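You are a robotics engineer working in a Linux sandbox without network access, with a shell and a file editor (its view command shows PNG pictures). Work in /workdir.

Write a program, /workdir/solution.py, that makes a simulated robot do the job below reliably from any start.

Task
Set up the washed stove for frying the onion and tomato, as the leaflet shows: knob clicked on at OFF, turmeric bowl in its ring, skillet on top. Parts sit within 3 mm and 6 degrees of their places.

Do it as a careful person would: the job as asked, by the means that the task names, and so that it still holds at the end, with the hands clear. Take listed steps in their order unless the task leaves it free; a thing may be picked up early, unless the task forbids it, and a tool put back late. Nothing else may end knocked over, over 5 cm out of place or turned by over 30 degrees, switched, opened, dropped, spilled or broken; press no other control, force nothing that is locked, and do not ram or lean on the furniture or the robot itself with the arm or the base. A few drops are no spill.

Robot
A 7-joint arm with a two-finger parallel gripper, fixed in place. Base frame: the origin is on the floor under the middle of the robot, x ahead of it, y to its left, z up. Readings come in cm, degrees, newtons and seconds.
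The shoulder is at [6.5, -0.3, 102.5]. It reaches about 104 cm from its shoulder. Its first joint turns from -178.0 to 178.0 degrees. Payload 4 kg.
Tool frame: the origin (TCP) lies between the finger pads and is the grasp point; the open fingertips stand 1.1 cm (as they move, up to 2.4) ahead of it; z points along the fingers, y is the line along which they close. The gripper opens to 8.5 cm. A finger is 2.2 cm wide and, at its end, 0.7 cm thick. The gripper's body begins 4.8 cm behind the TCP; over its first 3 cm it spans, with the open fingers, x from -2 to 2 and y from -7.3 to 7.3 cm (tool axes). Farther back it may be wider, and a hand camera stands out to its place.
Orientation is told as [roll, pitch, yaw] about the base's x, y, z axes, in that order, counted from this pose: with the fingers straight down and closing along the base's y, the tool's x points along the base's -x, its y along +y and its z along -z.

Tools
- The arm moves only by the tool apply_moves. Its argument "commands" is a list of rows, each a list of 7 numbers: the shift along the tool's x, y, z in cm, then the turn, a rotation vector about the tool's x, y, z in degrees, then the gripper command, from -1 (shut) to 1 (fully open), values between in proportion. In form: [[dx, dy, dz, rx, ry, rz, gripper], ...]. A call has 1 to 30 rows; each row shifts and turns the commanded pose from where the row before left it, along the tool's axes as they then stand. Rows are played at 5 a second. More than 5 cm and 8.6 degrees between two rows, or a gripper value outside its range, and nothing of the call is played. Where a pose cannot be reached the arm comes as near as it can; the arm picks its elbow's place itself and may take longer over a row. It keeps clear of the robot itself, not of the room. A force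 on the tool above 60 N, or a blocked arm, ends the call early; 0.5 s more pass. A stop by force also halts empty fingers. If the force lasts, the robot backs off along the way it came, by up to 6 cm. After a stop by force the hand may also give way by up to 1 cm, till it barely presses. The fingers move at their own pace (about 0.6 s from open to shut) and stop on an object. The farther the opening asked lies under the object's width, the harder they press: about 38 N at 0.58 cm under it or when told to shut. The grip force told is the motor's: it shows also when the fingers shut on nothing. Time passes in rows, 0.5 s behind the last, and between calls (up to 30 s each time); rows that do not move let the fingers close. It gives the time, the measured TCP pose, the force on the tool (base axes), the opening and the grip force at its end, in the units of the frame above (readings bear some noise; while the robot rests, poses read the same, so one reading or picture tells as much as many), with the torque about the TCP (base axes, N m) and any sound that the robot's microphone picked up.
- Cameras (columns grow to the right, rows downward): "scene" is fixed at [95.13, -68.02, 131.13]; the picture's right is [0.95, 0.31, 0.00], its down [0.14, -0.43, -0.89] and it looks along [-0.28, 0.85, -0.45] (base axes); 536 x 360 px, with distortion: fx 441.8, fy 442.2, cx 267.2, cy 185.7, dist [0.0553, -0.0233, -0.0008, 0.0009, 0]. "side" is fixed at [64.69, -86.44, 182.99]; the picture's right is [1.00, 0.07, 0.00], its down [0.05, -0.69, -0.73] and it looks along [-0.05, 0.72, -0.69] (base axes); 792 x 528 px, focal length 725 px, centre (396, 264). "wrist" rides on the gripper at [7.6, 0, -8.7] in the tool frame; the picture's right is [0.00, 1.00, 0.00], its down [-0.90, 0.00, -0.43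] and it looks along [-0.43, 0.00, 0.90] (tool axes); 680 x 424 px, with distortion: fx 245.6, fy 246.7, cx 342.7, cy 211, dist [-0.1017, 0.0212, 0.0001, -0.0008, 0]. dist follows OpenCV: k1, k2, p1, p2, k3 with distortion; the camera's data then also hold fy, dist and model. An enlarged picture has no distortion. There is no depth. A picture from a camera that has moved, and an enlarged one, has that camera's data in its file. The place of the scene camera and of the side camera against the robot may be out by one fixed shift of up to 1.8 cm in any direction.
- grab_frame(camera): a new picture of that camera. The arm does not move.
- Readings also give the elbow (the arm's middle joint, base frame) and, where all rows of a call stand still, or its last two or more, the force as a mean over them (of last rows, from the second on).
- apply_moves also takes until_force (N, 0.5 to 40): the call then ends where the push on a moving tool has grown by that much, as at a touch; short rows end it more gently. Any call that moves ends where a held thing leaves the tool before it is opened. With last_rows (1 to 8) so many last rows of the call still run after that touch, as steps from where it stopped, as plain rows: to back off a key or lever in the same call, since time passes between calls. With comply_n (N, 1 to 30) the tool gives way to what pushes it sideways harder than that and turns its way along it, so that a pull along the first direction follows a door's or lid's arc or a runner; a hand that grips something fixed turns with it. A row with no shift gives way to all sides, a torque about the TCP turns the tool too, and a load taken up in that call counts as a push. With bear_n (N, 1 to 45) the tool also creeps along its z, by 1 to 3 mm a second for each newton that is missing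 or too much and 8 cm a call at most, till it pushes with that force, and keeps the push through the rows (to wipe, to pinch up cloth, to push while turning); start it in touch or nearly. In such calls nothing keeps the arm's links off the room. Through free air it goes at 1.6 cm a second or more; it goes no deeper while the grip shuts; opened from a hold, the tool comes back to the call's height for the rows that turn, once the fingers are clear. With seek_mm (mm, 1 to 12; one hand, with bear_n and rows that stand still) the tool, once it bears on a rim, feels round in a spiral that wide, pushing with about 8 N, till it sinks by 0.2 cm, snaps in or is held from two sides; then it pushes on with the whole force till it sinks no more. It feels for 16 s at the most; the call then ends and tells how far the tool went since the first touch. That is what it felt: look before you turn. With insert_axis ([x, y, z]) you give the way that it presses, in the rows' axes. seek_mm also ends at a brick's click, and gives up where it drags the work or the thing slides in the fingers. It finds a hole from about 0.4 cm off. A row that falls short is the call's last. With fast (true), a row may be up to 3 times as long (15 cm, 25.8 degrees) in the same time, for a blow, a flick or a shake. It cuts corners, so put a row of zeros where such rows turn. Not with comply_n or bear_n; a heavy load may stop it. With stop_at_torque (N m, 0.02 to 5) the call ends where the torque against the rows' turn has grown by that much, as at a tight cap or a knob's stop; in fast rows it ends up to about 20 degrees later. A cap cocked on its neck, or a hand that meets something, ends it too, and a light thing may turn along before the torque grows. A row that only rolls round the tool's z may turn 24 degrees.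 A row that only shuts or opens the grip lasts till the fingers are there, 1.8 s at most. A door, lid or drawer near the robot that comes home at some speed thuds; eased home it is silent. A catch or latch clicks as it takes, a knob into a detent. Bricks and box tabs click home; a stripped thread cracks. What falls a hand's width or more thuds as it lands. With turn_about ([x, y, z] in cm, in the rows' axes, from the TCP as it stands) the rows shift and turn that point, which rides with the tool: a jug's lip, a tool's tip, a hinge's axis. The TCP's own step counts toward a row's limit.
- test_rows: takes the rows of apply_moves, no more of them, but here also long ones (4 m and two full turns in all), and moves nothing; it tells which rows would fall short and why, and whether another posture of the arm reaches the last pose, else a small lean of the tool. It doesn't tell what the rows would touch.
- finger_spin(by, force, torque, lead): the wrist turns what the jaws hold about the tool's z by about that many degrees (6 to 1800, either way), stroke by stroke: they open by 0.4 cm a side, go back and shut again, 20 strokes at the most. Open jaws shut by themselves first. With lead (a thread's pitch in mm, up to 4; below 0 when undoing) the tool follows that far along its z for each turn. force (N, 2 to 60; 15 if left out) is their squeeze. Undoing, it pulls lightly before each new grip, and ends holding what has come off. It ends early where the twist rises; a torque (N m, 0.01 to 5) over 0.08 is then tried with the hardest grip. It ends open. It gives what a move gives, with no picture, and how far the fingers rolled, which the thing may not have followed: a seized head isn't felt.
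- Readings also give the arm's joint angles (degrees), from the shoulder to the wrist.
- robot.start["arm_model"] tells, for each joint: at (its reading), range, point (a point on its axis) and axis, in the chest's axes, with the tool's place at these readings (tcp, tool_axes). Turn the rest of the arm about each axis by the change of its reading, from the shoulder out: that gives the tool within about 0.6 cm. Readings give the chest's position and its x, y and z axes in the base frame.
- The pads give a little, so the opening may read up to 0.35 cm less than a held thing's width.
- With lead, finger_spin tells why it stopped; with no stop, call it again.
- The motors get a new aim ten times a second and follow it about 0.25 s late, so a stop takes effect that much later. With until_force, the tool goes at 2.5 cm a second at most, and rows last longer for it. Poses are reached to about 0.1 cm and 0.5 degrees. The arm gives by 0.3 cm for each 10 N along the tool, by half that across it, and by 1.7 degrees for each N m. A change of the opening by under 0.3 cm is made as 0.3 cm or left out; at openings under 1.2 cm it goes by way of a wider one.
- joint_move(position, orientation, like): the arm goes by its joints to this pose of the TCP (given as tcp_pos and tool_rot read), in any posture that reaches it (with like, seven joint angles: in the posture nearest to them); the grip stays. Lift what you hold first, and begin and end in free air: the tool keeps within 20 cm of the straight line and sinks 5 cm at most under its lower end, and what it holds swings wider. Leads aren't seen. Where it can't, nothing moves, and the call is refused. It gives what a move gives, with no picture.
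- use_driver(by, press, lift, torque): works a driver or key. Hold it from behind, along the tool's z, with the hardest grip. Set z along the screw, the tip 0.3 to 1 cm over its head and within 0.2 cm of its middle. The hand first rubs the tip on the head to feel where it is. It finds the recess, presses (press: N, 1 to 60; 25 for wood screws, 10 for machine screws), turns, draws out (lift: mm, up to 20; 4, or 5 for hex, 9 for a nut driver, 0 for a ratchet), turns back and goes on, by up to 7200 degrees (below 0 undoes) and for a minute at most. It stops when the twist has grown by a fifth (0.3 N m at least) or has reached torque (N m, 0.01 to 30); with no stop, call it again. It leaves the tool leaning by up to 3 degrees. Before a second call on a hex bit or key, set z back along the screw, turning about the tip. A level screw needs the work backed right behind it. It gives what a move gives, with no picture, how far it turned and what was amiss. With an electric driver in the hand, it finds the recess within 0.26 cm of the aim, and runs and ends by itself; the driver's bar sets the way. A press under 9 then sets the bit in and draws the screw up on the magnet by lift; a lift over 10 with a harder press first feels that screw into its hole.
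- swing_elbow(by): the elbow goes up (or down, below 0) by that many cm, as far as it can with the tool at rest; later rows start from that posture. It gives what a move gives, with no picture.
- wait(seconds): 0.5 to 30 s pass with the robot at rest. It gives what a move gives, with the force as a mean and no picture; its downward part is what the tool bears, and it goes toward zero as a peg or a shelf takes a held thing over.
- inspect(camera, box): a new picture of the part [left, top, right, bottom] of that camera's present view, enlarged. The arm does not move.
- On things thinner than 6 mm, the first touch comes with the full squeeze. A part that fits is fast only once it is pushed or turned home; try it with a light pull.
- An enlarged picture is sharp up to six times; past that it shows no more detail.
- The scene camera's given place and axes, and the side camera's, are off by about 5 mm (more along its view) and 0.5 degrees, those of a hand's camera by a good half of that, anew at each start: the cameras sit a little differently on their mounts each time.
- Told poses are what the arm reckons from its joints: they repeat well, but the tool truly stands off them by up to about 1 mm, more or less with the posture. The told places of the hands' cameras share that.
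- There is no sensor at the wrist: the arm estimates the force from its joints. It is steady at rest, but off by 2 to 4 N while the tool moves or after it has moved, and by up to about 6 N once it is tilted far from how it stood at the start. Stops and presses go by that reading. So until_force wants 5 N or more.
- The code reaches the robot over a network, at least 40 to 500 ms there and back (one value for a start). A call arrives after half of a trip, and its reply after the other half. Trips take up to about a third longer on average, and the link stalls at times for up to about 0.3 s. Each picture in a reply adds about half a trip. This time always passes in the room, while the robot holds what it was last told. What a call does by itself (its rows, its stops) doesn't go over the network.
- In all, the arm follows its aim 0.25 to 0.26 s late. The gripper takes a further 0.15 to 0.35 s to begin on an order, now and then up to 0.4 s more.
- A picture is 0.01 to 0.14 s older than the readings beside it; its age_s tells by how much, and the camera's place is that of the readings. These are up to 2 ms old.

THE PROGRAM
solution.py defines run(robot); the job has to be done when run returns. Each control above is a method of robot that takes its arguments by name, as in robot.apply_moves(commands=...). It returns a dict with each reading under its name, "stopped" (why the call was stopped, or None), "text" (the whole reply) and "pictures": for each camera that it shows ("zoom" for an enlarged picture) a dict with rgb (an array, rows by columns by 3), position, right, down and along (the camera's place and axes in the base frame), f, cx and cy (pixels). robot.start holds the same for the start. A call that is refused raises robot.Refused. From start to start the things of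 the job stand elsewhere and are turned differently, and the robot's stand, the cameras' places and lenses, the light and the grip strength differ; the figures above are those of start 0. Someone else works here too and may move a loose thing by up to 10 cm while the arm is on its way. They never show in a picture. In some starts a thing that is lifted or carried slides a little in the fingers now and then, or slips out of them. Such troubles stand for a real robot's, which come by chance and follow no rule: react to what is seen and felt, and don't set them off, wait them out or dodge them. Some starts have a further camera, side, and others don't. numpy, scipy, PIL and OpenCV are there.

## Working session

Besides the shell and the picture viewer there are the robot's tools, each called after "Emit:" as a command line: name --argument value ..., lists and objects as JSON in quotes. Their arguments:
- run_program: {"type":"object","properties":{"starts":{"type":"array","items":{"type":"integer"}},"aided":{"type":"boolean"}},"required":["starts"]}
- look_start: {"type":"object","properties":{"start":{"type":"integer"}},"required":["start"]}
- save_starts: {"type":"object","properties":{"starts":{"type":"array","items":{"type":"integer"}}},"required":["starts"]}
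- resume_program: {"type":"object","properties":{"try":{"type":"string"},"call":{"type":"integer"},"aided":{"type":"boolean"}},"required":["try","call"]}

Start 0 reads:
time_s: 0.0
tcp_pos: [22.37, 30.24, 111.82]
tool_rot: [0.0, 0.0, 0.0]
ft_force: [0.0, 0.0, 0.0]
ft_torque: [0.0, 0.0, 0.0]
finger_gap: 8.51
gripper_force: 0.1
joint angles: [61.0, 4.1, -0.4, 88.9, 0.0, 87.0, 118.6]
elbow: [7.91, 2.41, 144.43]
chest position: [0.01, -0.02, 102.47]
chest axes: [[1.0, 0.0004, 0.0], [-0.0004, 1.0, 0.0], [0.0, 0.0, 1.0]]
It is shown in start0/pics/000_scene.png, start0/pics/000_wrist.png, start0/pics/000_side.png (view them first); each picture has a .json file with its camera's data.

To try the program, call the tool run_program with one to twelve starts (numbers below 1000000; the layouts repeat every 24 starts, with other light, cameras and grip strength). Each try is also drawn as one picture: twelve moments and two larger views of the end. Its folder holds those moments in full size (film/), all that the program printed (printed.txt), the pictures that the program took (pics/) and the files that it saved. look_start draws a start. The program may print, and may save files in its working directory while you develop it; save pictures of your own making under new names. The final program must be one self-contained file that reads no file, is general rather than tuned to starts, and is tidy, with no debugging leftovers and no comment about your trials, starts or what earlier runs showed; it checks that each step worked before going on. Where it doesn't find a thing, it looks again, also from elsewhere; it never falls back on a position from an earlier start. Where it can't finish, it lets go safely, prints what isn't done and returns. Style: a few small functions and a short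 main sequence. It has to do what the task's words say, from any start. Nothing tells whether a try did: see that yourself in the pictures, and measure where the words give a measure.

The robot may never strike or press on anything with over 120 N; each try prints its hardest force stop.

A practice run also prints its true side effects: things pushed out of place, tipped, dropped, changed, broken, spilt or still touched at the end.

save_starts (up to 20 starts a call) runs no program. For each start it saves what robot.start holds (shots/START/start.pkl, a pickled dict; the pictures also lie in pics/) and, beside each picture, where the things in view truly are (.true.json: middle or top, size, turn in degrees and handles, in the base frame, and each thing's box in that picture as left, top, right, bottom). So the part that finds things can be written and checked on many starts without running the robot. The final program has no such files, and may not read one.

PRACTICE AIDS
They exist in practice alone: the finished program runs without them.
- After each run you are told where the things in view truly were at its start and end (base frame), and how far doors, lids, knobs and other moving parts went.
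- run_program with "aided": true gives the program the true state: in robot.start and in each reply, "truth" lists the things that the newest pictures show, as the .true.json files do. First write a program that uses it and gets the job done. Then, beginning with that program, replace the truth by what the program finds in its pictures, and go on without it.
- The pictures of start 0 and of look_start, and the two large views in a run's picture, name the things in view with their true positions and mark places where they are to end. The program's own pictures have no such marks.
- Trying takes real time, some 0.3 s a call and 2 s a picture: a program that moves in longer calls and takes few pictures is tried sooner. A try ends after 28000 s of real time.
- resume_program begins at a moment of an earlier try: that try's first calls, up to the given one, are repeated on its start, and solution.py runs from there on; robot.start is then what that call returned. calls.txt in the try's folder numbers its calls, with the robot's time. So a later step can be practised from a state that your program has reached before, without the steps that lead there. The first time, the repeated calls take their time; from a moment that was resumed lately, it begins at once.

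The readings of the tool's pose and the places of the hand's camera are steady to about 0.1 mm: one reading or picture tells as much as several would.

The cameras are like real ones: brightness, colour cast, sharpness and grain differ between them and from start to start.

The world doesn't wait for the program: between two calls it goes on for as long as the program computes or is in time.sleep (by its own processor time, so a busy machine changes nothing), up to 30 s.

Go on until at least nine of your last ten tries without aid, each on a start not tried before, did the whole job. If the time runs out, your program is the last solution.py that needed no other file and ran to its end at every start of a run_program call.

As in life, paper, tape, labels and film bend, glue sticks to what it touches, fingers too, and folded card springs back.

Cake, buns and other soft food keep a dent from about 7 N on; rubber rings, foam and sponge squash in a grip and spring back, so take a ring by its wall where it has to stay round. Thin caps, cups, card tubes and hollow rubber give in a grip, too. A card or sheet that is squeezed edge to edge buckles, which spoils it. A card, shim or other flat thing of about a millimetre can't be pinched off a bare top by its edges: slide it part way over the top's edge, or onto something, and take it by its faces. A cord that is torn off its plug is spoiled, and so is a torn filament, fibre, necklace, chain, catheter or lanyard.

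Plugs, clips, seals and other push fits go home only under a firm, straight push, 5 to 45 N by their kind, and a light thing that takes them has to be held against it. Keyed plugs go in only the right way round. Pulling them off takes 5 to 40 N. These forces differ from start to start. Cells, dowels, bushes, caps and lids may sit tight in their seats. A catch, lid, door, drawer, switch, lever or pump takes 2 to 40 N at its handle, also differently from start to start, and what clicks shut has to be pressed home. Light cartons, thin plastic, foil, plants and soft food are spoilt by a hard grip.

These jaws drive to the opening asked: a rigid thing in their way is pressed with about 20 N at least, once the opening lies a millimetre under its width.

```bash
cd /workdir; ls -laR . | head -50; cat start0/pics/*.json; nproc; python3 -c "import cv2, scipy, numpy; print(cv2.__version__, scipy.__version__, numpy.__version__)"
```

```text
.:
total 16
drwxr-xr-x  4 agent agent 4096 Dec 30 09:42 .
drwxr-xr-x 22 root  root  4096 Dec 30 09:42 ..
drwxr-xr-x  2 agent agent 4096 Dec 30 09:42 pics
drwxr-xr-x  3 agent agent 4096 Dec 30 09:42 start0

./pics:
total 8
drwxr-xr-x 2 agent agent 4096 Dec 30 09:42 .
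drwxr-xr-x 4 agent agent 4096 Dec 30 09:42 ..

./start0:
total 12
drwxr-xr-x 3 agent agent 4096 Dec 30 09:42 .
drwxr-xr-x 4 agent agent 4096 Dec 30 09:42 ..
drwxr-xr-x 2 agent agent 4096 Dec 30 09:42 pics

./start0/pics:
total 1312
drwxr-xr-x 2 agent agent   4096 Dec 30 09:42 .
drwxr-xr-x 3 agent agent   4096 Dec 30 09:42 ..
-rw-r--r-- 1 agent agent    272 Jan  1  1970 000_scene.json
-rw-r--r-- 1 agent agent 296322 Jan  1  1970 000_scene.png
-rw-r--r-- 1 agent agent    195 Jan  1  1970 000_side.json
-rw-r--r-- 1 agent agent 666299 Jan  1  1970 000_side.png
-rw-r--r-- 1 agent agent    271 Jan  1  1970 000_wrist.json
-rw-r--r-- 1 agent agent 352362 Jan  1  1970 000_wrist.png
{"position": [95.13, -68.02, 131.13], "right": [0.95, 0.3123, 0.0], "down": [0.1398, -0.4252, -0.8943], "along": [-0.2793, 0.8495, -0.4475], "f": 441.8, "cx": 267.2, "cy": 185.7, "fy": 442.2, "dist": [0.0553, -0.0233, -0.0008, 0.0009, 0], "model": "radial", "age_s": 0.05}{"position": [64.69, -86.44, 182.99], "right": [0.9973, 0.0731, 0.0], "down": [0.0503, -0.686, -0.7258], "along": [-0.0531, 0.7239, -0.6879], "f": 725.3, "cx": 396.0, "cy": 264.0, "age_s": 0.024}{"position": [14.66, 30.4, 120.51], "right": [0.002, 1.0, 0.0008], "down": [0.9026, -0.0022, 0.4305], "along": [0.4305, -0.0001, -0.9026], "f": 245.6, "cx": 342.7, "cy": 211.0, "fy": 246.7, "dist": [-0.1017, 0.0212, 0.0001, -0.0008, 0], "model": "radial", "age_s": 0.021}2
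4.12.0 1.16.1 2.3.5
```

View /workdir/start0/pics/000_scene.png

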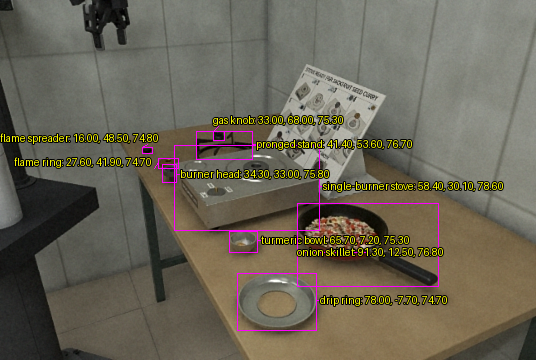

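View /workdir/start0/pics/000_wrist.png

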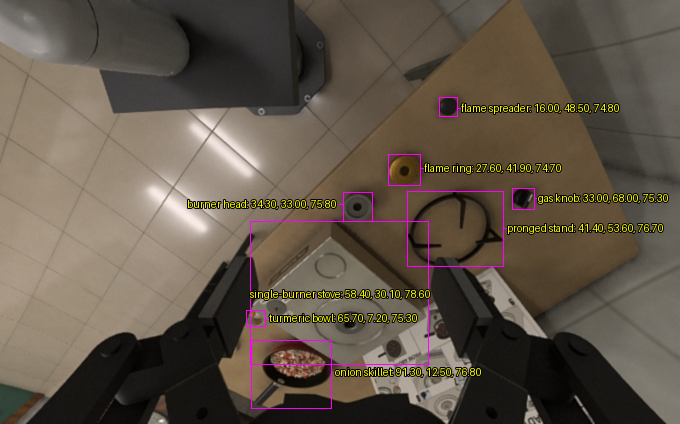

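View /workdir/start0/pics/000_side.png

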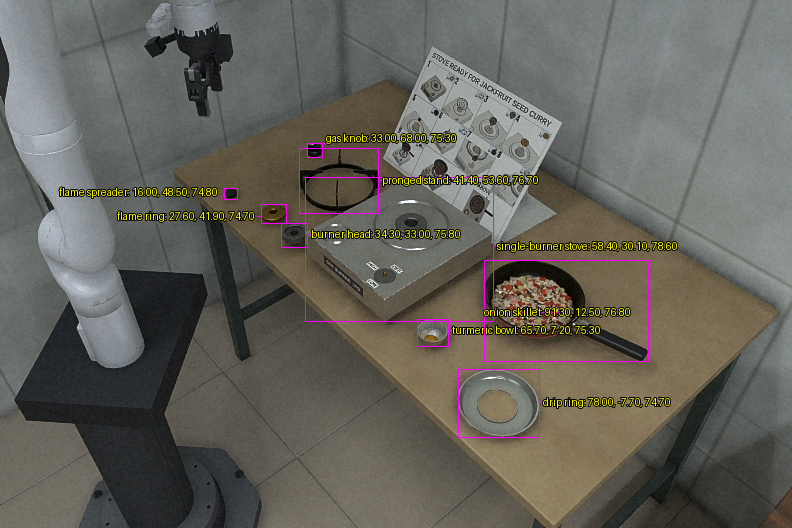

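Emit:
save_starts --starts '[0,1,2,3,4,5,6,7,8,9,10,11]'

```text
shots/0: start.pkl, pics/000_scene.true.json, pics/000_wrist.true.json, pics/000_side.true.json
shots/1: start.pkl, pics/000_scene.true.json, pics/000_wrist.true.json, pics/000_side.true.json
shots/2: start.pkl, pics/000_scene.true.json, pics/000_wrist.true.json, pics/000_side.true.json
shots/3: start.pkl, pics/000_scene.true.json, pics/000_wrist.true.json, pics/000_side.true.json
shots/4: start.pkl, pics/000_scene.true.json, pics/000_wrist.true.json, pics/000_side.true.json
shots/5: start.pkl, pics/000_scene.true.json, pics/000_wrist.true.json, pics/000_side.true.json
shots/6: start.pkl, pics/000_scene.true.json, pics/000_wrist.true.json, pics/000_side.true.json
shots/7: start.pkl, pics/000_scene.true.json, pics/000_wrist.true.json, pics/000_side.true.json
shots/8: start.pkl, pics/000_scene.true.json, pics/000_wrist.true.json, pics/000_side.true.json
shots/9: start.pkl, pics/000_scene.true.json, pics/000_wrist.true.json, pics/000_side.true.json
shots/10: start.pkl, pics/000_scene.true.json, pics/000_wrist.true.json, pics/000_side.true.json
shots/11: start.pkl, pics/000_scene.true.json, pics/000_wrist.true.json, pics/000_side.true.json
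```

```bash
cd /workdir; ls -R shots | head -40; cat shots/0/pics/*side*.true.json 2>/dev/null || find shots/0 -type f
```

```text
shots:
0
1
10
11
2
3
4
5
6
7
8
9

shots/0:
pics
start.pkl

shots/0/pics:
000_scene.json
000_scene.png
000_scene.true.json
000_side.json
000_side.png
000_side.true.json
000_wrist.json
000_wrist.png
000_wrist.true.json

shots/1:
pics
start.pkl

shots/1/pics:
000_scene.json
000_scene.png
000_scene.true.json
000_side.json
000_side.png
000_side.true.json
{"time_s": 0.0, "things": [{"name": "single-burner stove", "centre": [58.4, 30.1, 78.6], "size": [26.0, 32.2, 9.2], "yaw": -45.0, "tilt": 0, "foot_top_z": [74.0, 83.2], "box": [305, 177, 493, 321]}, {"name": "drip ring", "centre": [78.0, -7.7, 74.7], "size": [14.4, 14.4, 1.5], "yaw": 110.0, "tilt": 0, "foot_top_z": [74.0, 75.5], "box": [458, 369, 539, 437]}, {"name": "burner head", "centre": [34.3, 33.0, 75.8], "size": [5.6, 5.6, 3.6], "yaw": 22.0, "tilt": 0, "foot_top_z": [74.0, 77.6], "box": [281, 223, 307, 247]}, {"name": "flame ring", "centre": [27.6, 41.9, 74.7], "size": [5.8, 5.8, 1.5], "yaw": -4.0, "tilt": 0, "foot_top_z": [74.0, 75.5], "box": [261, 204, 286, 223]}, {"name": "flame spreader", "centre": [16.0, 48.5, 74.8], "size": [3.0, 3.0, 1.6], "yaw": 78.0, "tilt": 0, "foot_top_z": [74.0, 75.6], "box": [224, 188, 237, 199]}, {"name": "pronged stand", "centre": [41.4, 53.6, 76.7], "size": [17.6, 17.6, 5.5], "yaw": -40.0, "tilt": 0, "foot_top_z": [74.0, 79.5], "box": [299, 148, 378, 213]}, {"name": "turmeric bowl", "centre": [65.7, 7.2, 75.3], "size": [5.8, 5.8, 2.6], "yaw": 99.0, "tilt": 0, "foot_top_z": [74.0, 76.6], "box": [417, 319, 448, 346]}, {"name": "onion skillet", "centre": [91.3, 12.5, 76.8], "size": [34.3, 19.8, 5.6], "yaw": -38.0, "tilt": 0, "foot_top_z": [74.0, 79.6], "handles":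 [[99.1, 6.5, 77.7]], "box": [484, 260, 648, 361]}, {"name": "gas knob", "centre": [33.0, 68.0, 75.3], "size": [3.8, 3.8, 2.6], "yaw": 82.0, "tilt": 0, "foot_top_z": [74.0, 76.6], "box": [307, 143, 322, 157]}]}
```

Emit:
save_starts --starts '[12,13,14,15,16,17,18,19,20,21,22,23]'

```text
shots/12: start.pkl, pics/000_scene.true.json, pics/000_wrist.true.json, pics/000_side.true.json
shots/13: start.pkl, pics/000_scene.true.json, pics/000_wrist.true.json, pics/000_side.true.json
shots/14: start.pkl, pics/000_scene.true.json, pics/000_wrist.true.json, pics/000_side.true.json
shots/15: start.pkl, pics/000_scene.true.json, pics/000_wrist.true.json, pics/000_side.true.json
shots/16: start.pkl, pics/000_scene.true.json, pics/000_wrist.true.json, pics/000_side.true.json
shots/17: start.pkl, pics/000_scene.true.json, pics/000_wrist.true.json, pics/000_side.true.json
shots/18: start.pkl, pics/000_scene.true.json, pics/000_wrist.true.json, pics/000_side.true.json
shots/19: start.pkl, pics/000_scene.true.json, pics/000_wrist.true.json, pics/000_side.true.json
shots/20: start.pkl, pics/000_scene.true.json, pics/000_wrist.true.json, pics/000_side.true.json
shots/21: start.pkl, pics/000_scene.true.json, pics/000_wrist.true.json, pics/000_side.true.json
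shots/22: start.pkl, pics/000_scene.true.json, pics/000_wrist.true.json, pics/000_side.true.json
shots/23: start.pkl, pics/000_scene.true.json, pics/000_wrist.true.json, pics/000_side.true.json
```

```bash
cd /workdir; python3 -c "
import pickle
d=pickle.load(open('shots/0/start.pkl','rb'))
for k,v in d.items():
    if k=='pictures':
        for c,p in v.items(): print(c,{a:(b if a!='rgb' else b.shape) for a,b in p.items()})
    else: print(k,v)
"
cat > solution.py <<'E'
import numpy as np, cv2
def run(robot):
    r=robot.inspect(camera='side', box=[380,40,570,240])
    print(r['text'])
    r=robot.inspect(camera='side', box=[400,45,490,135])
    r=robot.inspect(camera='side', box=[460,80,560,180])
    r=robot.inspect(camera='side', box=[380,110,480,210])
    r=robot.inspect(camera='side', box=[440,140,540,240])
    r=robot.inspect(camera='side', box=[300,170,500,330])
    r=robot.inspect(camera='side', box=[215,135,385,255])
E
```

```text
stopped None
text time_s: 0.0
tcp_pos: [22.37, 30.24, 111.82]
tool_rot: [0.0, 0.0, 0.0]
ft_force: [0.0, 0.0, 0.0]
ft_torque: [0.0, 0.0, 0.0]
finger_gap: 8.51
gripper_force: 0.1
joint angles: [61.0, 4.1, -0.4, 88.9, 0.0, 87.0, 118.6]
elbow: [7.91, 2.41, 144.43]
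chest position: [0.01, -0.02, 102.47]
chest axes: [[1.0, 0.0004, 0.0], [-0.0004, 1.0, 0.0], [0.0, 0.0, 1.0]]
time_s 0.0
tcp_pos [22.37, 30.24, 111.82]
tool_rot [0.0, 0.0, 0.0]
ft_force [0.0, 0.0, 0.0]
ft_torque [0.0, 0.0, 0.0]
finger_gap 8.51
gripper_force 0.1
joint angles [61.0, 4.1, -0.4, 88.9, 0.0, 87.0, 118.6]
elbow [7.91, 2.41, 144.43]
chest position [0.01, -0.02, 102.47]
chest axes [[1.0, 0.0004, 0.0], [-0.0004, 1.0, 0.0], [0.0, 0.0, 1.0]]
scene {'position': array([ 95.13, -68.02, 131.13]), 'right': array([0.95  , 0.3123, 0.    ]), 'down': array([ 0.1398, -0.4252, -0.8943]), 'along': array([-0.2793,  0.8495, -0.4475]), 'f': 441.8, 'cx': 267.2, 'cy': 185.7, 'fy': 442.2, 'dist': array([ 0.0553, -0.0233, -0.0008,  0.0009,  0.    ]), 'model': 'radial', 'age_s': 0.05, 'rgb': (360, 536, 3)}
wrist {'position': array([ 14.66,  30.4 , 120.51]), 'right': array([2.e-03, 1.e+00, 8.e-04]), 'down': array([ 0.9026, -0.0022,  0.4305]), 'along': array([ 4.305e-01, -1.000e-04, -9.026e-01]), 'f': 245.6, 'cx': 342.7, 'cy': 211.0, 'fy': 246.7, 'dist': array([-1.017e-01,  2.120e-02,  1.000e-04, -8.000e-04,  0.000e+00]), 'model': 'radial', 'age_s': 0.021, 'rgb': (424, 680, 3)}
side {'position': array([ 64.69, -86.44, 182.99]), 'right': array([0.9973, 0.0731, 0.    ]), 'down': array([ 0.0503, -0.686 , -0.7258]), 'along': array([-0.0531,  0.7239, -0.6879]), 'f': 725.3, 'cx': 396.0, 'cy': 264.0, 'age_s': 0.024, 'rgb': (528, 792, 3)}
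arm_model {'at': [60.98, 4.11, -0.39, 88.93, 0.02, 86.95, 118.56], 'range': [[-175.0, 175.0], [-126.0, 126.0], [-175.0, 175.0], [2.0, 145.0], [-175.0, 175.0], [-117.0, 117.0], [-175.0, 175.0]], 'point': [[6.0, 0.0, -12.84], [6.47, -0.26, 0.0], [7.76, 0.75, 20.98], [7.93, 2.37, 41.97], [17.34, 20.95, 40.86], [22.39, 30.24, 40.3], [22.38, 30.25, 23.56]], 'axis': [[0.0, 0.0, 1.0], [-0.8745, 0.4851, 0.0], [-0.0347, -0.0626, -0.9974], [-0.8778, 0.4791, 0.0005], [-0.4784, -0.8765, 0.053], [-0.8778, 0.4791, 0.0001], [0.0, -0.0002, 1.0]], 'slides': [False, False, False, False, False, False, False], 'tcp': [22.38, 30.25, 9.35], 'tool_axes': [[-1.0, 0.0011, 0.0], [0.0011, 1.0, 0.0002], [0.0, 0.0002, -1.0]]}
```

Emit:
run_program --starts '[0]' --aided true

```text
start 0: the program ran to its end; ended at 2 s after 7 calls; force stops 0; side effects: none; picture: runs/003_start0/film.png
truly, at the start (base frame, cm): single-burner stove middle [58.4, 30.1, 78.6], turned -45.0 degrees; drip ring middle [78.0, -7.7, 74.7], turned 110.0 degrees; burner head middle [34.3, 33.0, 75.8], turned 22.0 degrees; flame ring middle [27.6, 41.9, 74.7], turned -4.0 degrees; flame spreader middle [16.0, 48.5, 74.8], turned 78.0 degrees; pronged stand middle [41.4, 53.6, 76.7], turned -40.0 degrees; turmeric bowl middle [65.7, 7.2, 75.3], turned 99.0 degrees; onion skillet middle [91.3, 12.5, 76.8], turned -38.0 degrees; gas knob middle [33.0, 68.0, 75.3], turned 82.0 degrees
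truly, at the end (base frame, cm): single-burner stove middle [58.4, 30.1, 78.6], turned -45.0 degrees; drip ring middle [78.0, -7.7, 74.7], turned 110.0 degrees; burner head middle [34.3, 33.0, 75.8], turned 22.0 degrees; flame ring middle [27.6, 41.9, 74.7], turned -4.0 degrees; flame spreader middle [16.0, 48.5, 74.8], turned 78.0 degrees; pronged stand middle [41.4, 53.6, 76.7], turned -40.0 degrees; turmeric bowl middle [65.7, 7.2, 75.3], turned 99.0 degrees; onion skillet middle [91.3, 12.5, 76.8], turned -38.0 degrees; gas knob middle [33.0, 68.0, 75.3], turned 82.0 degrees
2.64 times; it has an f, cx and cy of its own
```

```bash
cd /workdir; ls -R runs; cat runs/003_start0/printed.txt runs/003_start0/calls.txt; python3 -c "
from PIL import Image; import glob
for f in sorted(glob.glob('runs/003_start0/pics/*.png')): print(f, Image.open(f).size)"; ls shots/*/pics/*.png | grep -c side
```

```text
runs:
003_start0

runs/003_start0:
calls.txt
film
film.png
pics
printed.txt
solution.py

runs/003_start0/film:
00_0s.png
01_0s.png
02_0s.png
03_0s.png
04_0s.png
05_0s.png
06_2s.png
07_2s.png
08_2s.png
09_2s.png
10_2s.png
11_2s.png

runs/003_start0/pics:
000_scene.json
000_scene.png
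000_side.json
000_side.png
000_wrist.json
000_wrist.png
001_zoom.json
001_zoom.png
002_zoom.json
002_zoom.png
003_zoom.json
003_zoom.png
004_zoom.json
004_zoom.png
005_zoom.json
005_zoom.png
006_zoom.json
006_zoom.png
007_zoom.json
007_zoom.png
2.64 times; it has an f, cx and cy of its own
1 0.2 s inspect
2 0.5 s inspect
3 0.9 s inspect
4 1.2 s inspect
5 1.5 s inspect
6 1.9 s inspect
7 2.2 s inspect
runs/003_start0/pics/000_scene.png (536, 360)
runs/003_start0/pics/000_side.png (792, 528)
runs/003_start0/pics/000_wrist.png (680, 424)
runs/003_start0/pics/001_zoom.png (792, 528)
runs/003_start0/pics/002_zoom.png (792, 528)
runs/003_start0/pics/003_zoom.png (792, 528)
runs/003_start0/pics/004_zoom.png (792, 528)
runs/003_start0/pics/005_zoom.png (792, 528)
runs/003_start0/pics/006_zoom.png (792, 528)
runs/003_start0/pics/007_zoom.png (792, 528)
24
```

View /workdir/runs/003_start0/pics/001_zoom.png

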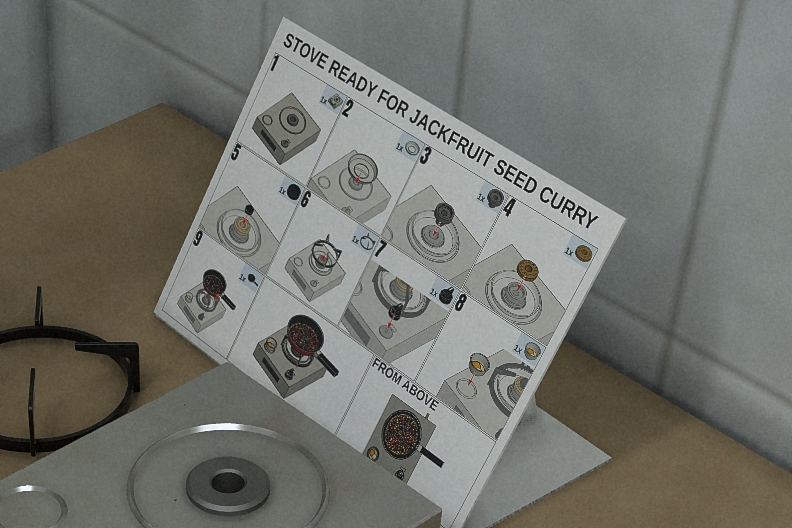

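View /workdir/runs/003_start0/pics/002_zoom.png

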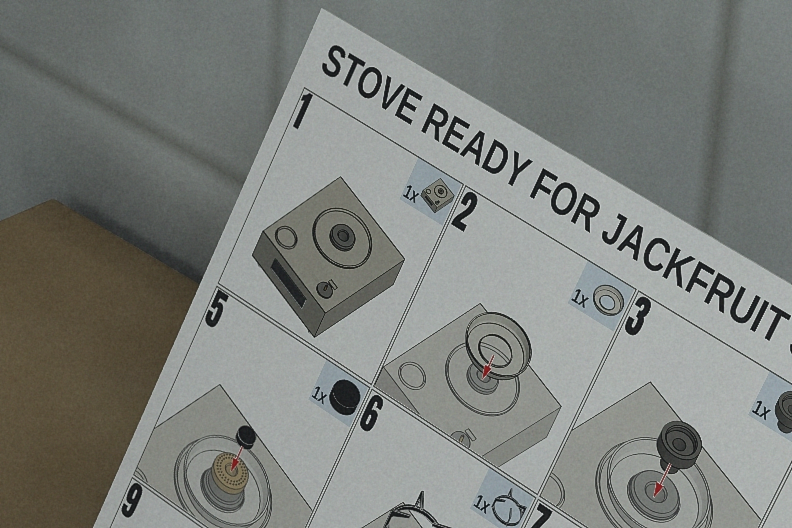

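View /workdir/runs/003_start0/pics/006_zoom.png

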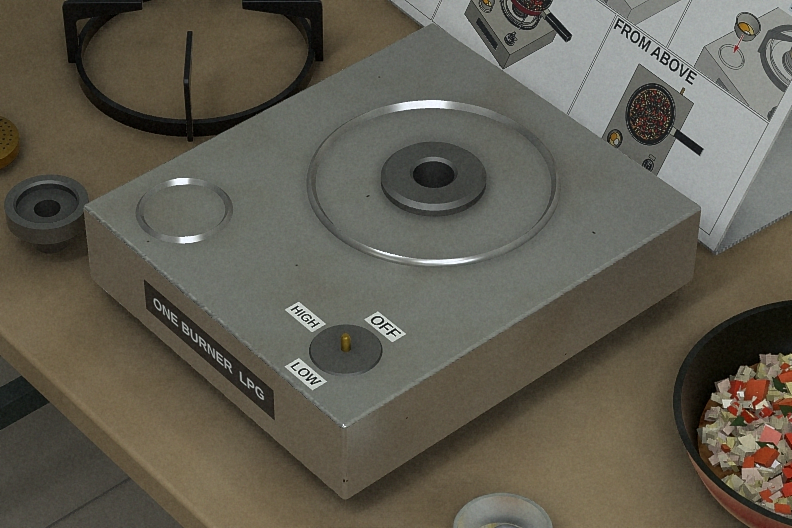

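View /workdir/runs/003_start0/pics/007_zoom.png

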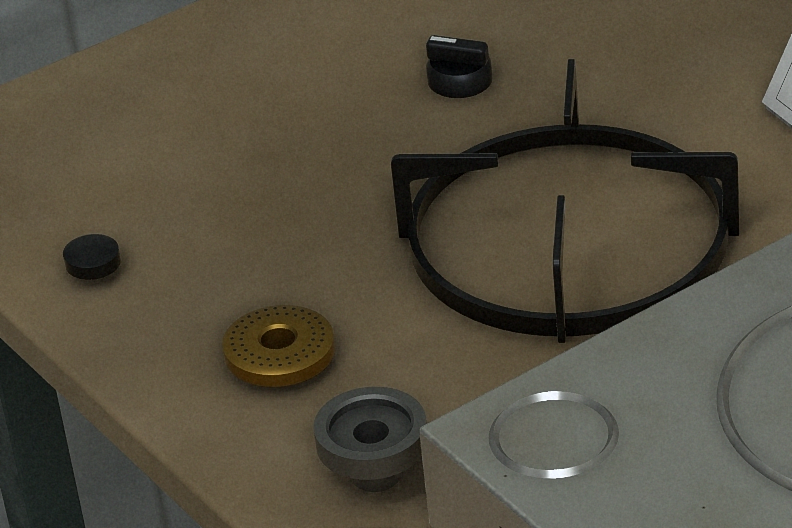

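```bash
cd /workdir; cat solution.py
```

```text
import numpy as np, cv2
def run(robot):
    r=robot.inspect(camera='side', box=[380,40,570,240])
    print(r['text'])
    r=robot.inspect(camera='side', box=[400,45,490,135])
    r=robot.inspect(camera='side', box=[460,80,560,180])
    r=robot.inspect(camera='side', box=[380,110,480,210])
    r=robot.inspect(camera='side', box=[440,140,540,240])
    r=robot.inspect(camera='side', box=[300,170,500,330])
    r=robot.inspect(camera='side', box=[215,135,385,255])
```

View /workdir/runs/003_start0/pics/003_zoom.png

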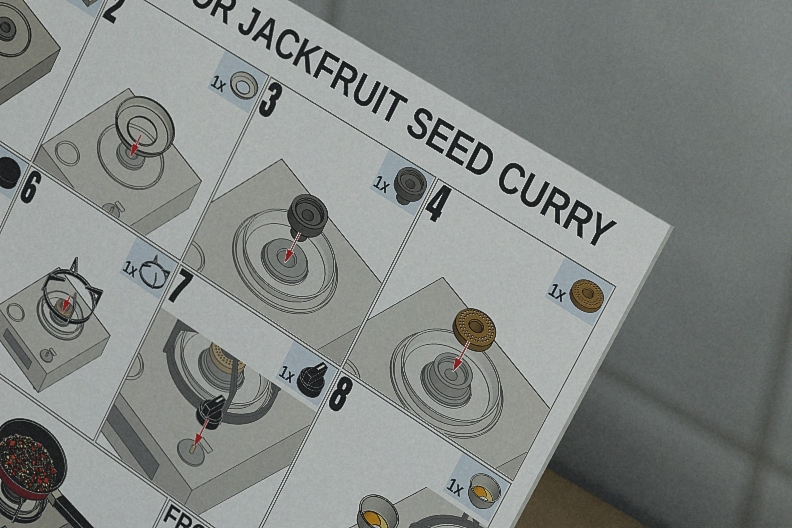

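View /workdir/runs/003_start0/pics/004_zoom.png

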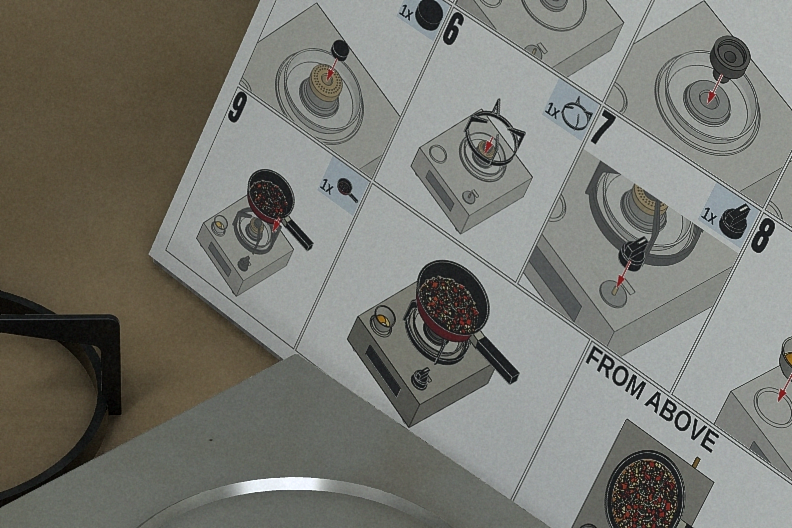

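View /workdir/runs/003_start0/pics/005_zoom.png

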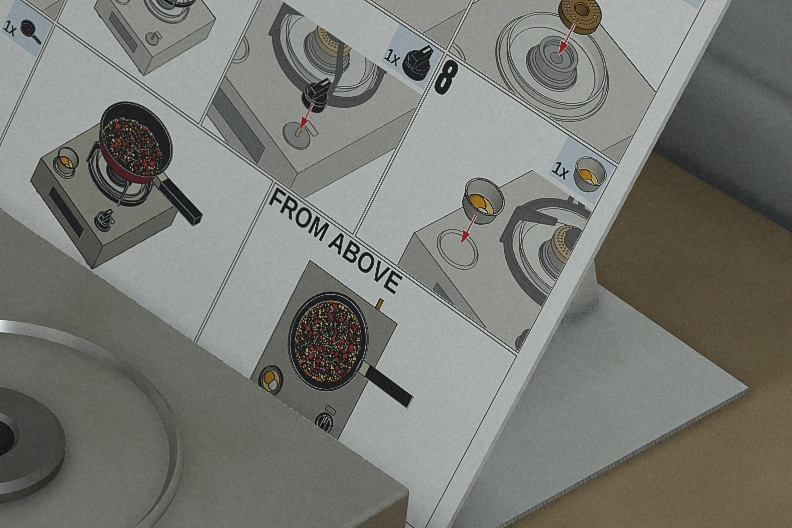

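```bash
cd /workdir; python3 -c "
import json,pickle,numpy as np
for s in range(24):
    d=pickle.load(open(f'shots/{s}/start.pkl','rb'))
    T={}
    for c in ['scene','wrist','side']:
        try:
            for t in json.load(open(f'shots/{s}/pics/000_{c}.true.json'))['things']: T[t['name']]=t
        except Exception as e: pass
    print(s,d['tcp_pos'],d['tool_rot'],d['chest position'],list(d['pictures']), d['joint angles'])
    for n,t in T.items(): print('    ',n,t['centre'],t['size'],t['yaw'],t['foot_top_z'],t.get('handles',''))
" | head -130
```

```text
0 [22.37, 30.24, 111.82] [0.0, 0.0, 0.0] [0.01, -0.02, 102.47] ['scene', 'wrist', 'side'] [61.0, 4.1, -0.4, 88.9, 0.0, 87.0, 118.6]
     single-burner stove [58.4, 30.1, 78.6] [26.0, 32.2, 9.2] -45.0 [74.0, 83.2] 
     drip ring [78.0, -7.7, 74.7] [14.4, 14.4, 1.5] 110.0 [74.0, 75.5] 
     burner head [34.3, 33.0, 75.8] [5.6, 5.6, 3.6] 22.0 [74.0, 77.6] 
     flame ring [27.6, 41.9, 74.7] [5.8, 5.8, 1.5] -4.0 [74.0, 75.5] 
     flame spreader [16.0, 48.5, 74.8] [3.0, 3.0, 1.6] 78.0 [74.0, 75.6] 
     pronged stand [41.4, 53.6, 76.7] [17.6, 17.6, 5.5] -40.0 [74.0, 79.5] 
     turmeric bowl [65.7, 7.2, 75.3] [5.8, 5.8, 2.6] 99.0 [74.0, 76.6] 
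     onion skillet [91.3, 12.5, 76.8] [34.3, 19.8, 5.6] -38.0 [74.0, 79.6] [[99.1, 6.5, 77.7]]
     gas knob [33.0, 68.0, 75.3] [3.8, 3.8, 2.6] 82.0 [74.0, 76.6] 
1 [18.55, 32.71, 112.3] [0.0, 0.0, 0.0] [0.0, -0.0, 102.48] ['scene', 'wrist', 'side'] [68.8, 5.0, 0.0, 87.1, 0.0, 88.0, 111.2]
     single-burner stove [68.1, 33.2, 78.6] [26.0, 32.2, 9.2] -45.0 [74.0, 83.2] 
     drip ring [88.2, -6.1, 74.7] [14.4, 14.4, 1.5] 42.0 [74.0, 75.5] 
     burner head [44.1, 39.0, 75.8] [5.6, 5.6, 3.6] 75.0 [74.0, 77.6] 
     flame ring [36.2, 52.6, 74.7] [5.8, 5.8, 1.5] 38.0 [74.0, 75.5] 
     flame spreader [34.7, 42.6, 74.8] [3.0, 3.0, 1.6] -127.0 [74.0, 75.6] 
     pronged stand [52.4, 58.0, 76.7] [17.6, 17.6, 5.5] -54.0 [74.0, 79.5] 
     turmeric bowl [77.3, 10.3, 75.3] [5.8, 5.8, 2.6] -61.0 [74.0, 76.6] 
     onion skillet [101.7, 13.4, 76.8] [34.3, 19.8, 5.6] -30.0 [74.0, 79.6] [[110.2, 8.6, 77.7]]
     gas knob [24.8, 63.4, 75.3] [3.8, 3.8, 2.6] 132.0 [74.0, 76.6] 
2 [51.15, 4.95, 104.03] [0.1, 0.0, 0.0] [0.01, 0.01, 102.49] ['scene', 'wrist', 'side'] [-31.4, 34.2, -66.0, 80.8, 31.1, 84.6, 146.5]
     single-burner stove [54.7, 45.4, 78.6] [26.0, 32.2, 9.2] -44.0 [74.0, 83.2] 
     drip ring [72.3, 8.6, 74.7] [14.4, 14.4, 1.5] -43.0 [74.0, 75.5] 
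     burner head [27.7, 39.9, 75.8] [5.6, 5.6, 3.6] -179.0 [74.0, 77.6] 
     flame ring [21.6, 53.9, 74.7] [5.8, 5.8, 1.5] 132.0 [74.0, 75.5] 
     flame spreader [13.9, 60.8, 74.8] [3.0, 3.0, 1.6] 25.0 [74.0, 75.6] 
     pronged stand [37.2, 66.8, 76.7] [17.6, 17.6, 5.5] -147.0 [74.0, 79.5] 
     turmeric bowl [63.3, 19.3, 75.3] [5.8, 5.8, 2.6] 16.0 [74.0, 76.6] 
     onion skillet [86.0, 22.9, 76.8] [34.3, 19.8, 5.6] -47.0 [74.0, 79.6] [[92.7, 15.8, 77.7]]
     gas knob [16.9, 70.8, 75.3] [3.8, 3.8, 2.6] 0.0 [74.0, 76.6] 
3 [12.16, 35.65, 112.04] [0.2, 0.0, 0.1] [0.0, 0.02, 102.47] ['scene', 'wrist', 'side'] [79.3, 6.4, -0.8, 86.0, 0.0, 87.5, 100.0]
     single-burner stove [62.6, 41.7, 78.6] [26.0, 32.2, 9.2] -44.0 [74.0, 83.2] 
     drip ring [78.5, 3.4, 74.7] [14.4, 14.4, 1.5] 137.0 [74.0, 75.5] 
     burner head [40.6, 51.9, 75.8] [5.6, 5.6, 3.6] -108.0 [74.0, 77.6] 
     flame ring [30.2, 47.7, 74.7] [5.8, 5.8, 1.5] 14.0 [74.0, 75.5] 
     flame spreader [36.5, 38.9, 74.8] [3.0, 3.0, 1.6] 111.0 [74.0, 75.6] 
     pronged stand [46.2, 74.3, 76.7] [17.6, 17.6, 5.5] 93.0 [74.0, 79.5] 
     turmeric bowl [68.5, 13.4, 75.3] [5.8, 5.8, 2.6] 62.0 [74.0, 76.6] 
     onion skillet [90.2, 20.3, 76.8] [34.3, 19.8, 5.6] -49.0 [74.0, 79.6] [[96.6, 12.9, 77.7]]
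     gas knob [28.5, 67.6, 75.3] [3.8, 3.8, 2.6] -28.0 [74.0, 76.6] 
4 [9.98, 36.36, 112.66] [0.1, 0.0, 0.1] [-0.01, -0.0, 102.47] ['scene', 'wrist', 'side'] [83.1, 6.9, -0.5, 84.2, 0.0, 88.7, 96.5]
     single-burner stove [64.8, 28.7, 78.6] [26.0, 32.2, 9.2] -46.0 [74.0, 83.2] 
     drip ring [79.6, -11.4, 74.7] [14.4, 14.4, 1.5] 98.0 [74.0, 75.5] 
     burner head [39.1, 30.7, 75.8] [5.6, 5.6, 3.6] -93.0 [74.0, 77.6] 
     flame ring [28.2, 37.6, 74.7] [5.8, 5.8, 1.5] 3.0 [74.0, 75.5] 
     flame spreader [38.1, 41.3, 74.8] [3.0, 3.0, 1.6] 105.0 [74.0, 75.6] 
     pronged stand [47.0, 51.0, 76.7] [17.6, 17.6, 5.5] -40.0 [74.0, 79.5] 
     turmeric bowl [64.5, 1.4, 75.3] [5.8, 5.8, 2.6] 111.0 [74.0, 76.6] 
     onion skillet [95.0, 9.6, 76.8] [34.3, 19.8, 5.6] -43.0 [74.0, 79.6] [[102.2, 3.0, 77.7]]
     gas knob [32.9, 64.1, 75.3] [3.8, 3.8, 2.6] -117.0 [74.0, 76.6] 
     tamarind drum [-32.1, 33.5, 127.0] [12.4, 12.4, 14.0] 55.0 [120.0, 134.0] 
5 [28.45, 36.25, 104.43] [0.0, 0.0, 0.1] [-0.01, -0.01, 102.47] ['scene', 'wrist', 'side'] [55.1, 16.8, -4.0, 86.8, 1.1, 76.4, 120.9]
     single-burner stove [54.9, 33.7, 78.6] [26.0, 32.2, 9.2] -45.0 [74.0, 83.2] 
     drip ring [72.0, -0.3, 74.7] [14.4, 14.4, 1.5] -39.0 [74.0, 75.5] 
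     burner head [31.5, 36.9, 75.8] [5.6, 5.6, 3.6] -177.0 [74.0, 77.6] 
     flame ring [24.3, 46.0, 74.7] [5.8, 5.8, 1.5] -28.0 [74.0, 75.5] 
     flame spreader [16.8, 50.6, 74.8] [3.0, 3.0, 1.6] 14.0 [74.0, 75.6] 
     pronged stand [43.6, 59.9, 76.7] [17.6, 17.6, 5.5] -104.0 [74.0, 79.5] 
     turmeric bowl [59.9, 10.6, 75.3] [5.8, 5.8, 2.6] 83.0 [74.0, 76.6] 
     onion skillet [89.2, 13.5, 76.8] [34.3, 19.8, 5.6] -52.0 [74.0, 79.6] [[95.1, 5.7, 77.7]]
     gas knob [21.7, 57.4, 75.3] [3.8, 3.8, 2.6] 158.0 [74.0, 76.6] 
6 [27.64, 36.74, 109.33] [0.0, 0.0, 0.0] [0.0, 0.01, 102.48] ['scene', 'wrist', 'side'] [58.9, 15.6, -0.5, 79.4, 0.1, 85.0, 120.6]
     single-burner stove [58.4, 37.2, 78.6] [26.0, 32.2, 9.2] -45.0 [74.0, 83.2] 
     drip ring [78.0, 0.4, 74.7] [14.4, 14.4, 1.5] 110.0 [74.0, 75.5] 
     burner head [11.6, 54.3, 75.8] [5.6, 5.6, 3.6] 7.0 [74.0, 77.6] 
     flame ring [25.8, 49.9, 74.7] [5.8, 5.8, 1.5] 169.0 [74.0, 75.5] 
     flame spreader [24.0, 64.4, 74.8] [3.0, 3.0, 1.6] -134.0 [74.0, 75.6] 
     pronged stand [45.2, 60.3, 76.7] [17.6, 17.6, 5.5] 122.0 [74.0, 79.5] 
     turmeric bowl [70.4, 16.0, 75.3] [5.8, 5.8, 2.6] -163.0 [74.0, 76.6] 
     onion skillet [90.1, 21.2, 76.8] [34.3, 19.8, 5.6] -40.0 [74.0, 79.6] [[97.5, 14.8, 77.7]]
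     gas knob [37.2, 79.7, 75.3] [3.8, 3.8, 2.6] -4.0 [74.0, 76.6] 
7 [27.18, 38.55, 107.88] [0.0, 0.0, 0.1] [-0.01, 0.0, 102.48] ['scene', 'wrist', 'side'] [62.6, 17.6, 2.3, 79.2, -0.7, 83.2, 119.7]
     single-burner stove [63.5, 27.5, 78.6] [26.0, 32.2, 9.2] -43.0 [74.0, 83.2] 
     drip ring [77.6, -7.7, 74.7] [14.4, 14.4, 1.5] -41.0 [74.0, 75.5] 
     burner head [37.0, 28.7, 75.8] [5.6, 5.6, 3.6] -156.0 [74.0, 77.6] 
     flame ring [34.8, 40.5, 74.7] [5.8, 5.8, 1.5] 42.0 [74.0, 75.5] 
     flame spreader [19.4, 51.5, 74.8] [3.0, 3.0, 1.6] -177.0 [74.0, 75.6] 
     pronged stand [49.5, 51.1, 76.7] [17.6, 17.6, 5.5] 128.0 [74.0, 79.5] 
     turmeric bowl [63.6, 1.1, 75.3] [5.8, 5.8, 2.6] -57.0 [74.0, 76.6] 
     onion skillet [95.7, 7.0, 76.8] [34.3, 19.8, 5.6] -40.0 [74.0, 79.6] [[103.2, 0.8, 77.7]]
     gas knob [34.6, 64.6, 75.3] [3.8, 3.8, 2.6] -97.0 [74.0, 76.6] 
8 [34.17, 30.71, 105.32] [0.0, 0.1, 0.0] [-0.0, -0.01, 102.48] ['scene', 'wrist', 'side'] [48.2, 15.1, 1.2, 87.4, -0.4, 77.5, 133.1]
     single-burner stove [66.1, 24.2, 78.6] [26.0, 32.2, 9.2] -44.0 [74.0, 83.2] 
     drip ring [83.7, -14.6, 74.7] [14.4, 14.4, 1.5] -180.0 [74.0, 75.5] 
     burner head [43.1, 28.5, 75.8] [5.6, 5.6, 3.6] -68.0 [74.0, 77.6] 
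     flame ring [39.0, 37.3, 74.7] [5.8, 5.8, 1.5] -46.0 [74.0, 75.5] 
     flame spreader [32.2, 35.1, 74.8] [3.0, 3.0, 1.6] -140.0 [74.0, 75.6] 
     pronged stand [54.3, 50.7, 76.7] [17.6, 17.6, 5.5] -54.0 [74.0, 79.5] 
     turmeric bowl [75.8, 1.5, 75.3] [5.8, 5.8, 2.6] -108.0 [74.0, 76.6] 
     onion skillet [98.4, 2.3, 76.8] [34.3, 19.8, 5.6] -45.0 [74.0, 79.6] [[105.2, -4.6, 77.7]]
     gas knob [37.3, 61.3, 75.3] [3.8, 3.8, 2.6] -115.0 [74.0, 76.6] 
9 [48.73, 24.04, 103.92] [0.0, 0.0, 0.0] [-0.01, -0.02, 102.48] ['scene', 'wrist', 'side'] [14.2, 27.7, -25.0, 74.2, 11.5, 80.6, 141.4]
     single-burner stove [55.7, 27.6, 78.6] [26.0, 32.2, 9.2] -44.0 [74.0, 83.2] 
     drip ring [68.0, -4.8, 74.7] [14.4, 14.4, 1.5] -46.0 [74.0, 75.5] 
     burner head [31.7, 37.0, 75.8] [5.6, 5.6, 3.6] -174.0 [74.0, 77.6] 
     flame ring [23.3, 49.0, 74.7] [5.8, 5.8, 1.5] 16.0 [74.0, 75.5] 
     flame spreader [18.5, 36.3, 74.8] [3.0, 3.0, 1.6] -137.0 [74.0, 75.6] 
     pronged stand [40.6, 52.8, 76.7] [17.6, 17.6, 5.5] -137.0 [74.0, 79.5] 
     turmeric bowl [62.8, 7.7, 75.3] [5.8, 5.8, 2.6] 37.0 [74.0, 76.6] 
     onion skillet [86.3, 9.6, 76.8] [34.3, 19.8, 5.6] -45.0 [74.0, 79.6] [[93.2, 2.7, 77.7]]
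     gas knob [20.1, 57.8, 75.3] [3.8, 3.8, 2.6] -40.0 [74.0, 76.6] 
     leaflet [78.2, 50.9, 87.3] [42.0, 19.3, 26.5] -48.0 [74.0, 100.5] 
10 [45.25, 7.65, 106.86] [0.1, 0.2, 0.0] [-0.0, 0.01, 102.48] ['scene', 'wrist', 'side'] [-33.2, 24.1, -65.4, 86.5, 21.7, 83.6, 147.3]
     single-burner stove [65.5, 30.1, 78.6] [26.0, 32.2, 9.2] -45.0 [74.0, 83.2] 
     drip ring [86.2, -7.3, 74.7] [14.4, 14.4, 1.5] -152.0 [74.0, 75.5] 
     burner head [39.2, 34.3, 75.8] [5.6, 5.6, 3.6] 158.0 [74.0, 77.6] 
     flame ring [26.0, 43.4, 74.7] [5.8, 5.8, 1.5] 38.0 [74.0, 75.5] 
     flame spreader [34.4, 65.2, 74.8] [3.0, 3.0, 1.6] 131.0 [74.0, 75.6] 
     pronged stand [48.0, 46.6, 76.7] [17.6, 17.6, 5.5] 132.0 [74.0, 79.5] 
     turmeric bowl [77.3, 11.2, 75.3] [5.8, 5.8, 2.6] -28.0 [74.0, 76.6] 
     onion skillet [97.4, 12.9, 76.8] [34.3, 19.8, 5.6] -44.0 [74.0, 79.6] [[104.4, 6.1, 77.7]]
     gas knob [43.3, 62.0, 75.3] [3.8, 3.8, 2.6] 56.0 [74.0, 76.6] 
11 [7.46, 36.87, 109.63] [0.0, 0.0, 0.0] [0.01, -0.01, 102.47] ['scene', 'wrist', 'side'] [86.8, 7.7, -0.8, 88.8, 0.1, 83.4, 92.3]
     single-burner stove [56.9, 27.6, 78.6] [26.0, 32.2, 9.2] -45.0 [74.0, 83.2] 
     drip ring [77.5, -3.6, 74.7] [14.4, 14.4, 1.5] 41.0 [74.0, 75.5] 
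     burner head [23.2, 54.7, 75.8] [5.6, 5.6, 3.6] 41.0 [74.0, 77.6] 
     flame ring [38.1, 36.8, 74.7] [5.8, 5.8, 1.5] -24.0 [74.0, 75.5] 
     flame spreader [15.3, 57.2, 74.8] [3.0, 3.0, 1.6] -21.0 [74.0, 75.6] 
     pronged stand [44.7, 58.2, 76.7] [17.6, 17.6, 5.5] 152.0 [74.0, 79.5] 
     turmeric bowl [67.6, 10.6, 75.3] [5.8, 5.8, 2.6] -162.0 [74.0, 76.6] 
     onion skillet [90.7, 13.0, 76.8] [34.3, 19.8, 5.6] -41.0 [74.0, 79.6] [[98.0, 6.5, 77.7]]
     gas knob [26.7, 64.7, 75.3] [3.8, 3.8, 2.6] 77.0 [74.0, 76.6] 
12 [4.97, 37.27, 108.05] [-0.1, 0.0, 0.0] [-0.01, -0.01, 102.48] ['scene', 'wrist', 'side'] [90.8, 8.6, -0.7, 90.7, 0.1, 80.8, 88.6]
     single-burner stove [59.0, 31.6, 78.6] [26.0, 32.2, 9.2] -44.0 [74.0, 83.2] 
     drip ring [80.0, -5.0, 74.7] [14.4, 14.4, 1.5] -135.0 [74.0, 75.5] 
     burner head [38.1, 37.3, 75.8] [5.6, 5.6, 3.6] -146.0 [74.0, 77.6] 
     flame ring [23.3, 42.3, 74.7] [5.8, 5.8, 1.5] -159.0 [74.0, 75.5] 
     flame spreader [23.0, 61.3, 74.8] [3.0, 3.0, 1.6] -27.0 [74.0, 75.6] 
     pronged stand [42.8, 54.3, 76.7] [17.6, 17.6, 5.5] -35.0 [74.0, 79.5] 
     turmeric bowl [71.2, 6.9, 75.3] [5.8, 5.8, 2.6] -171.0 [74.0, 76.6] Exception ignored on flushing sys.stdout:
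BrokenPipeError: [Errno 32] Broken pipe
```

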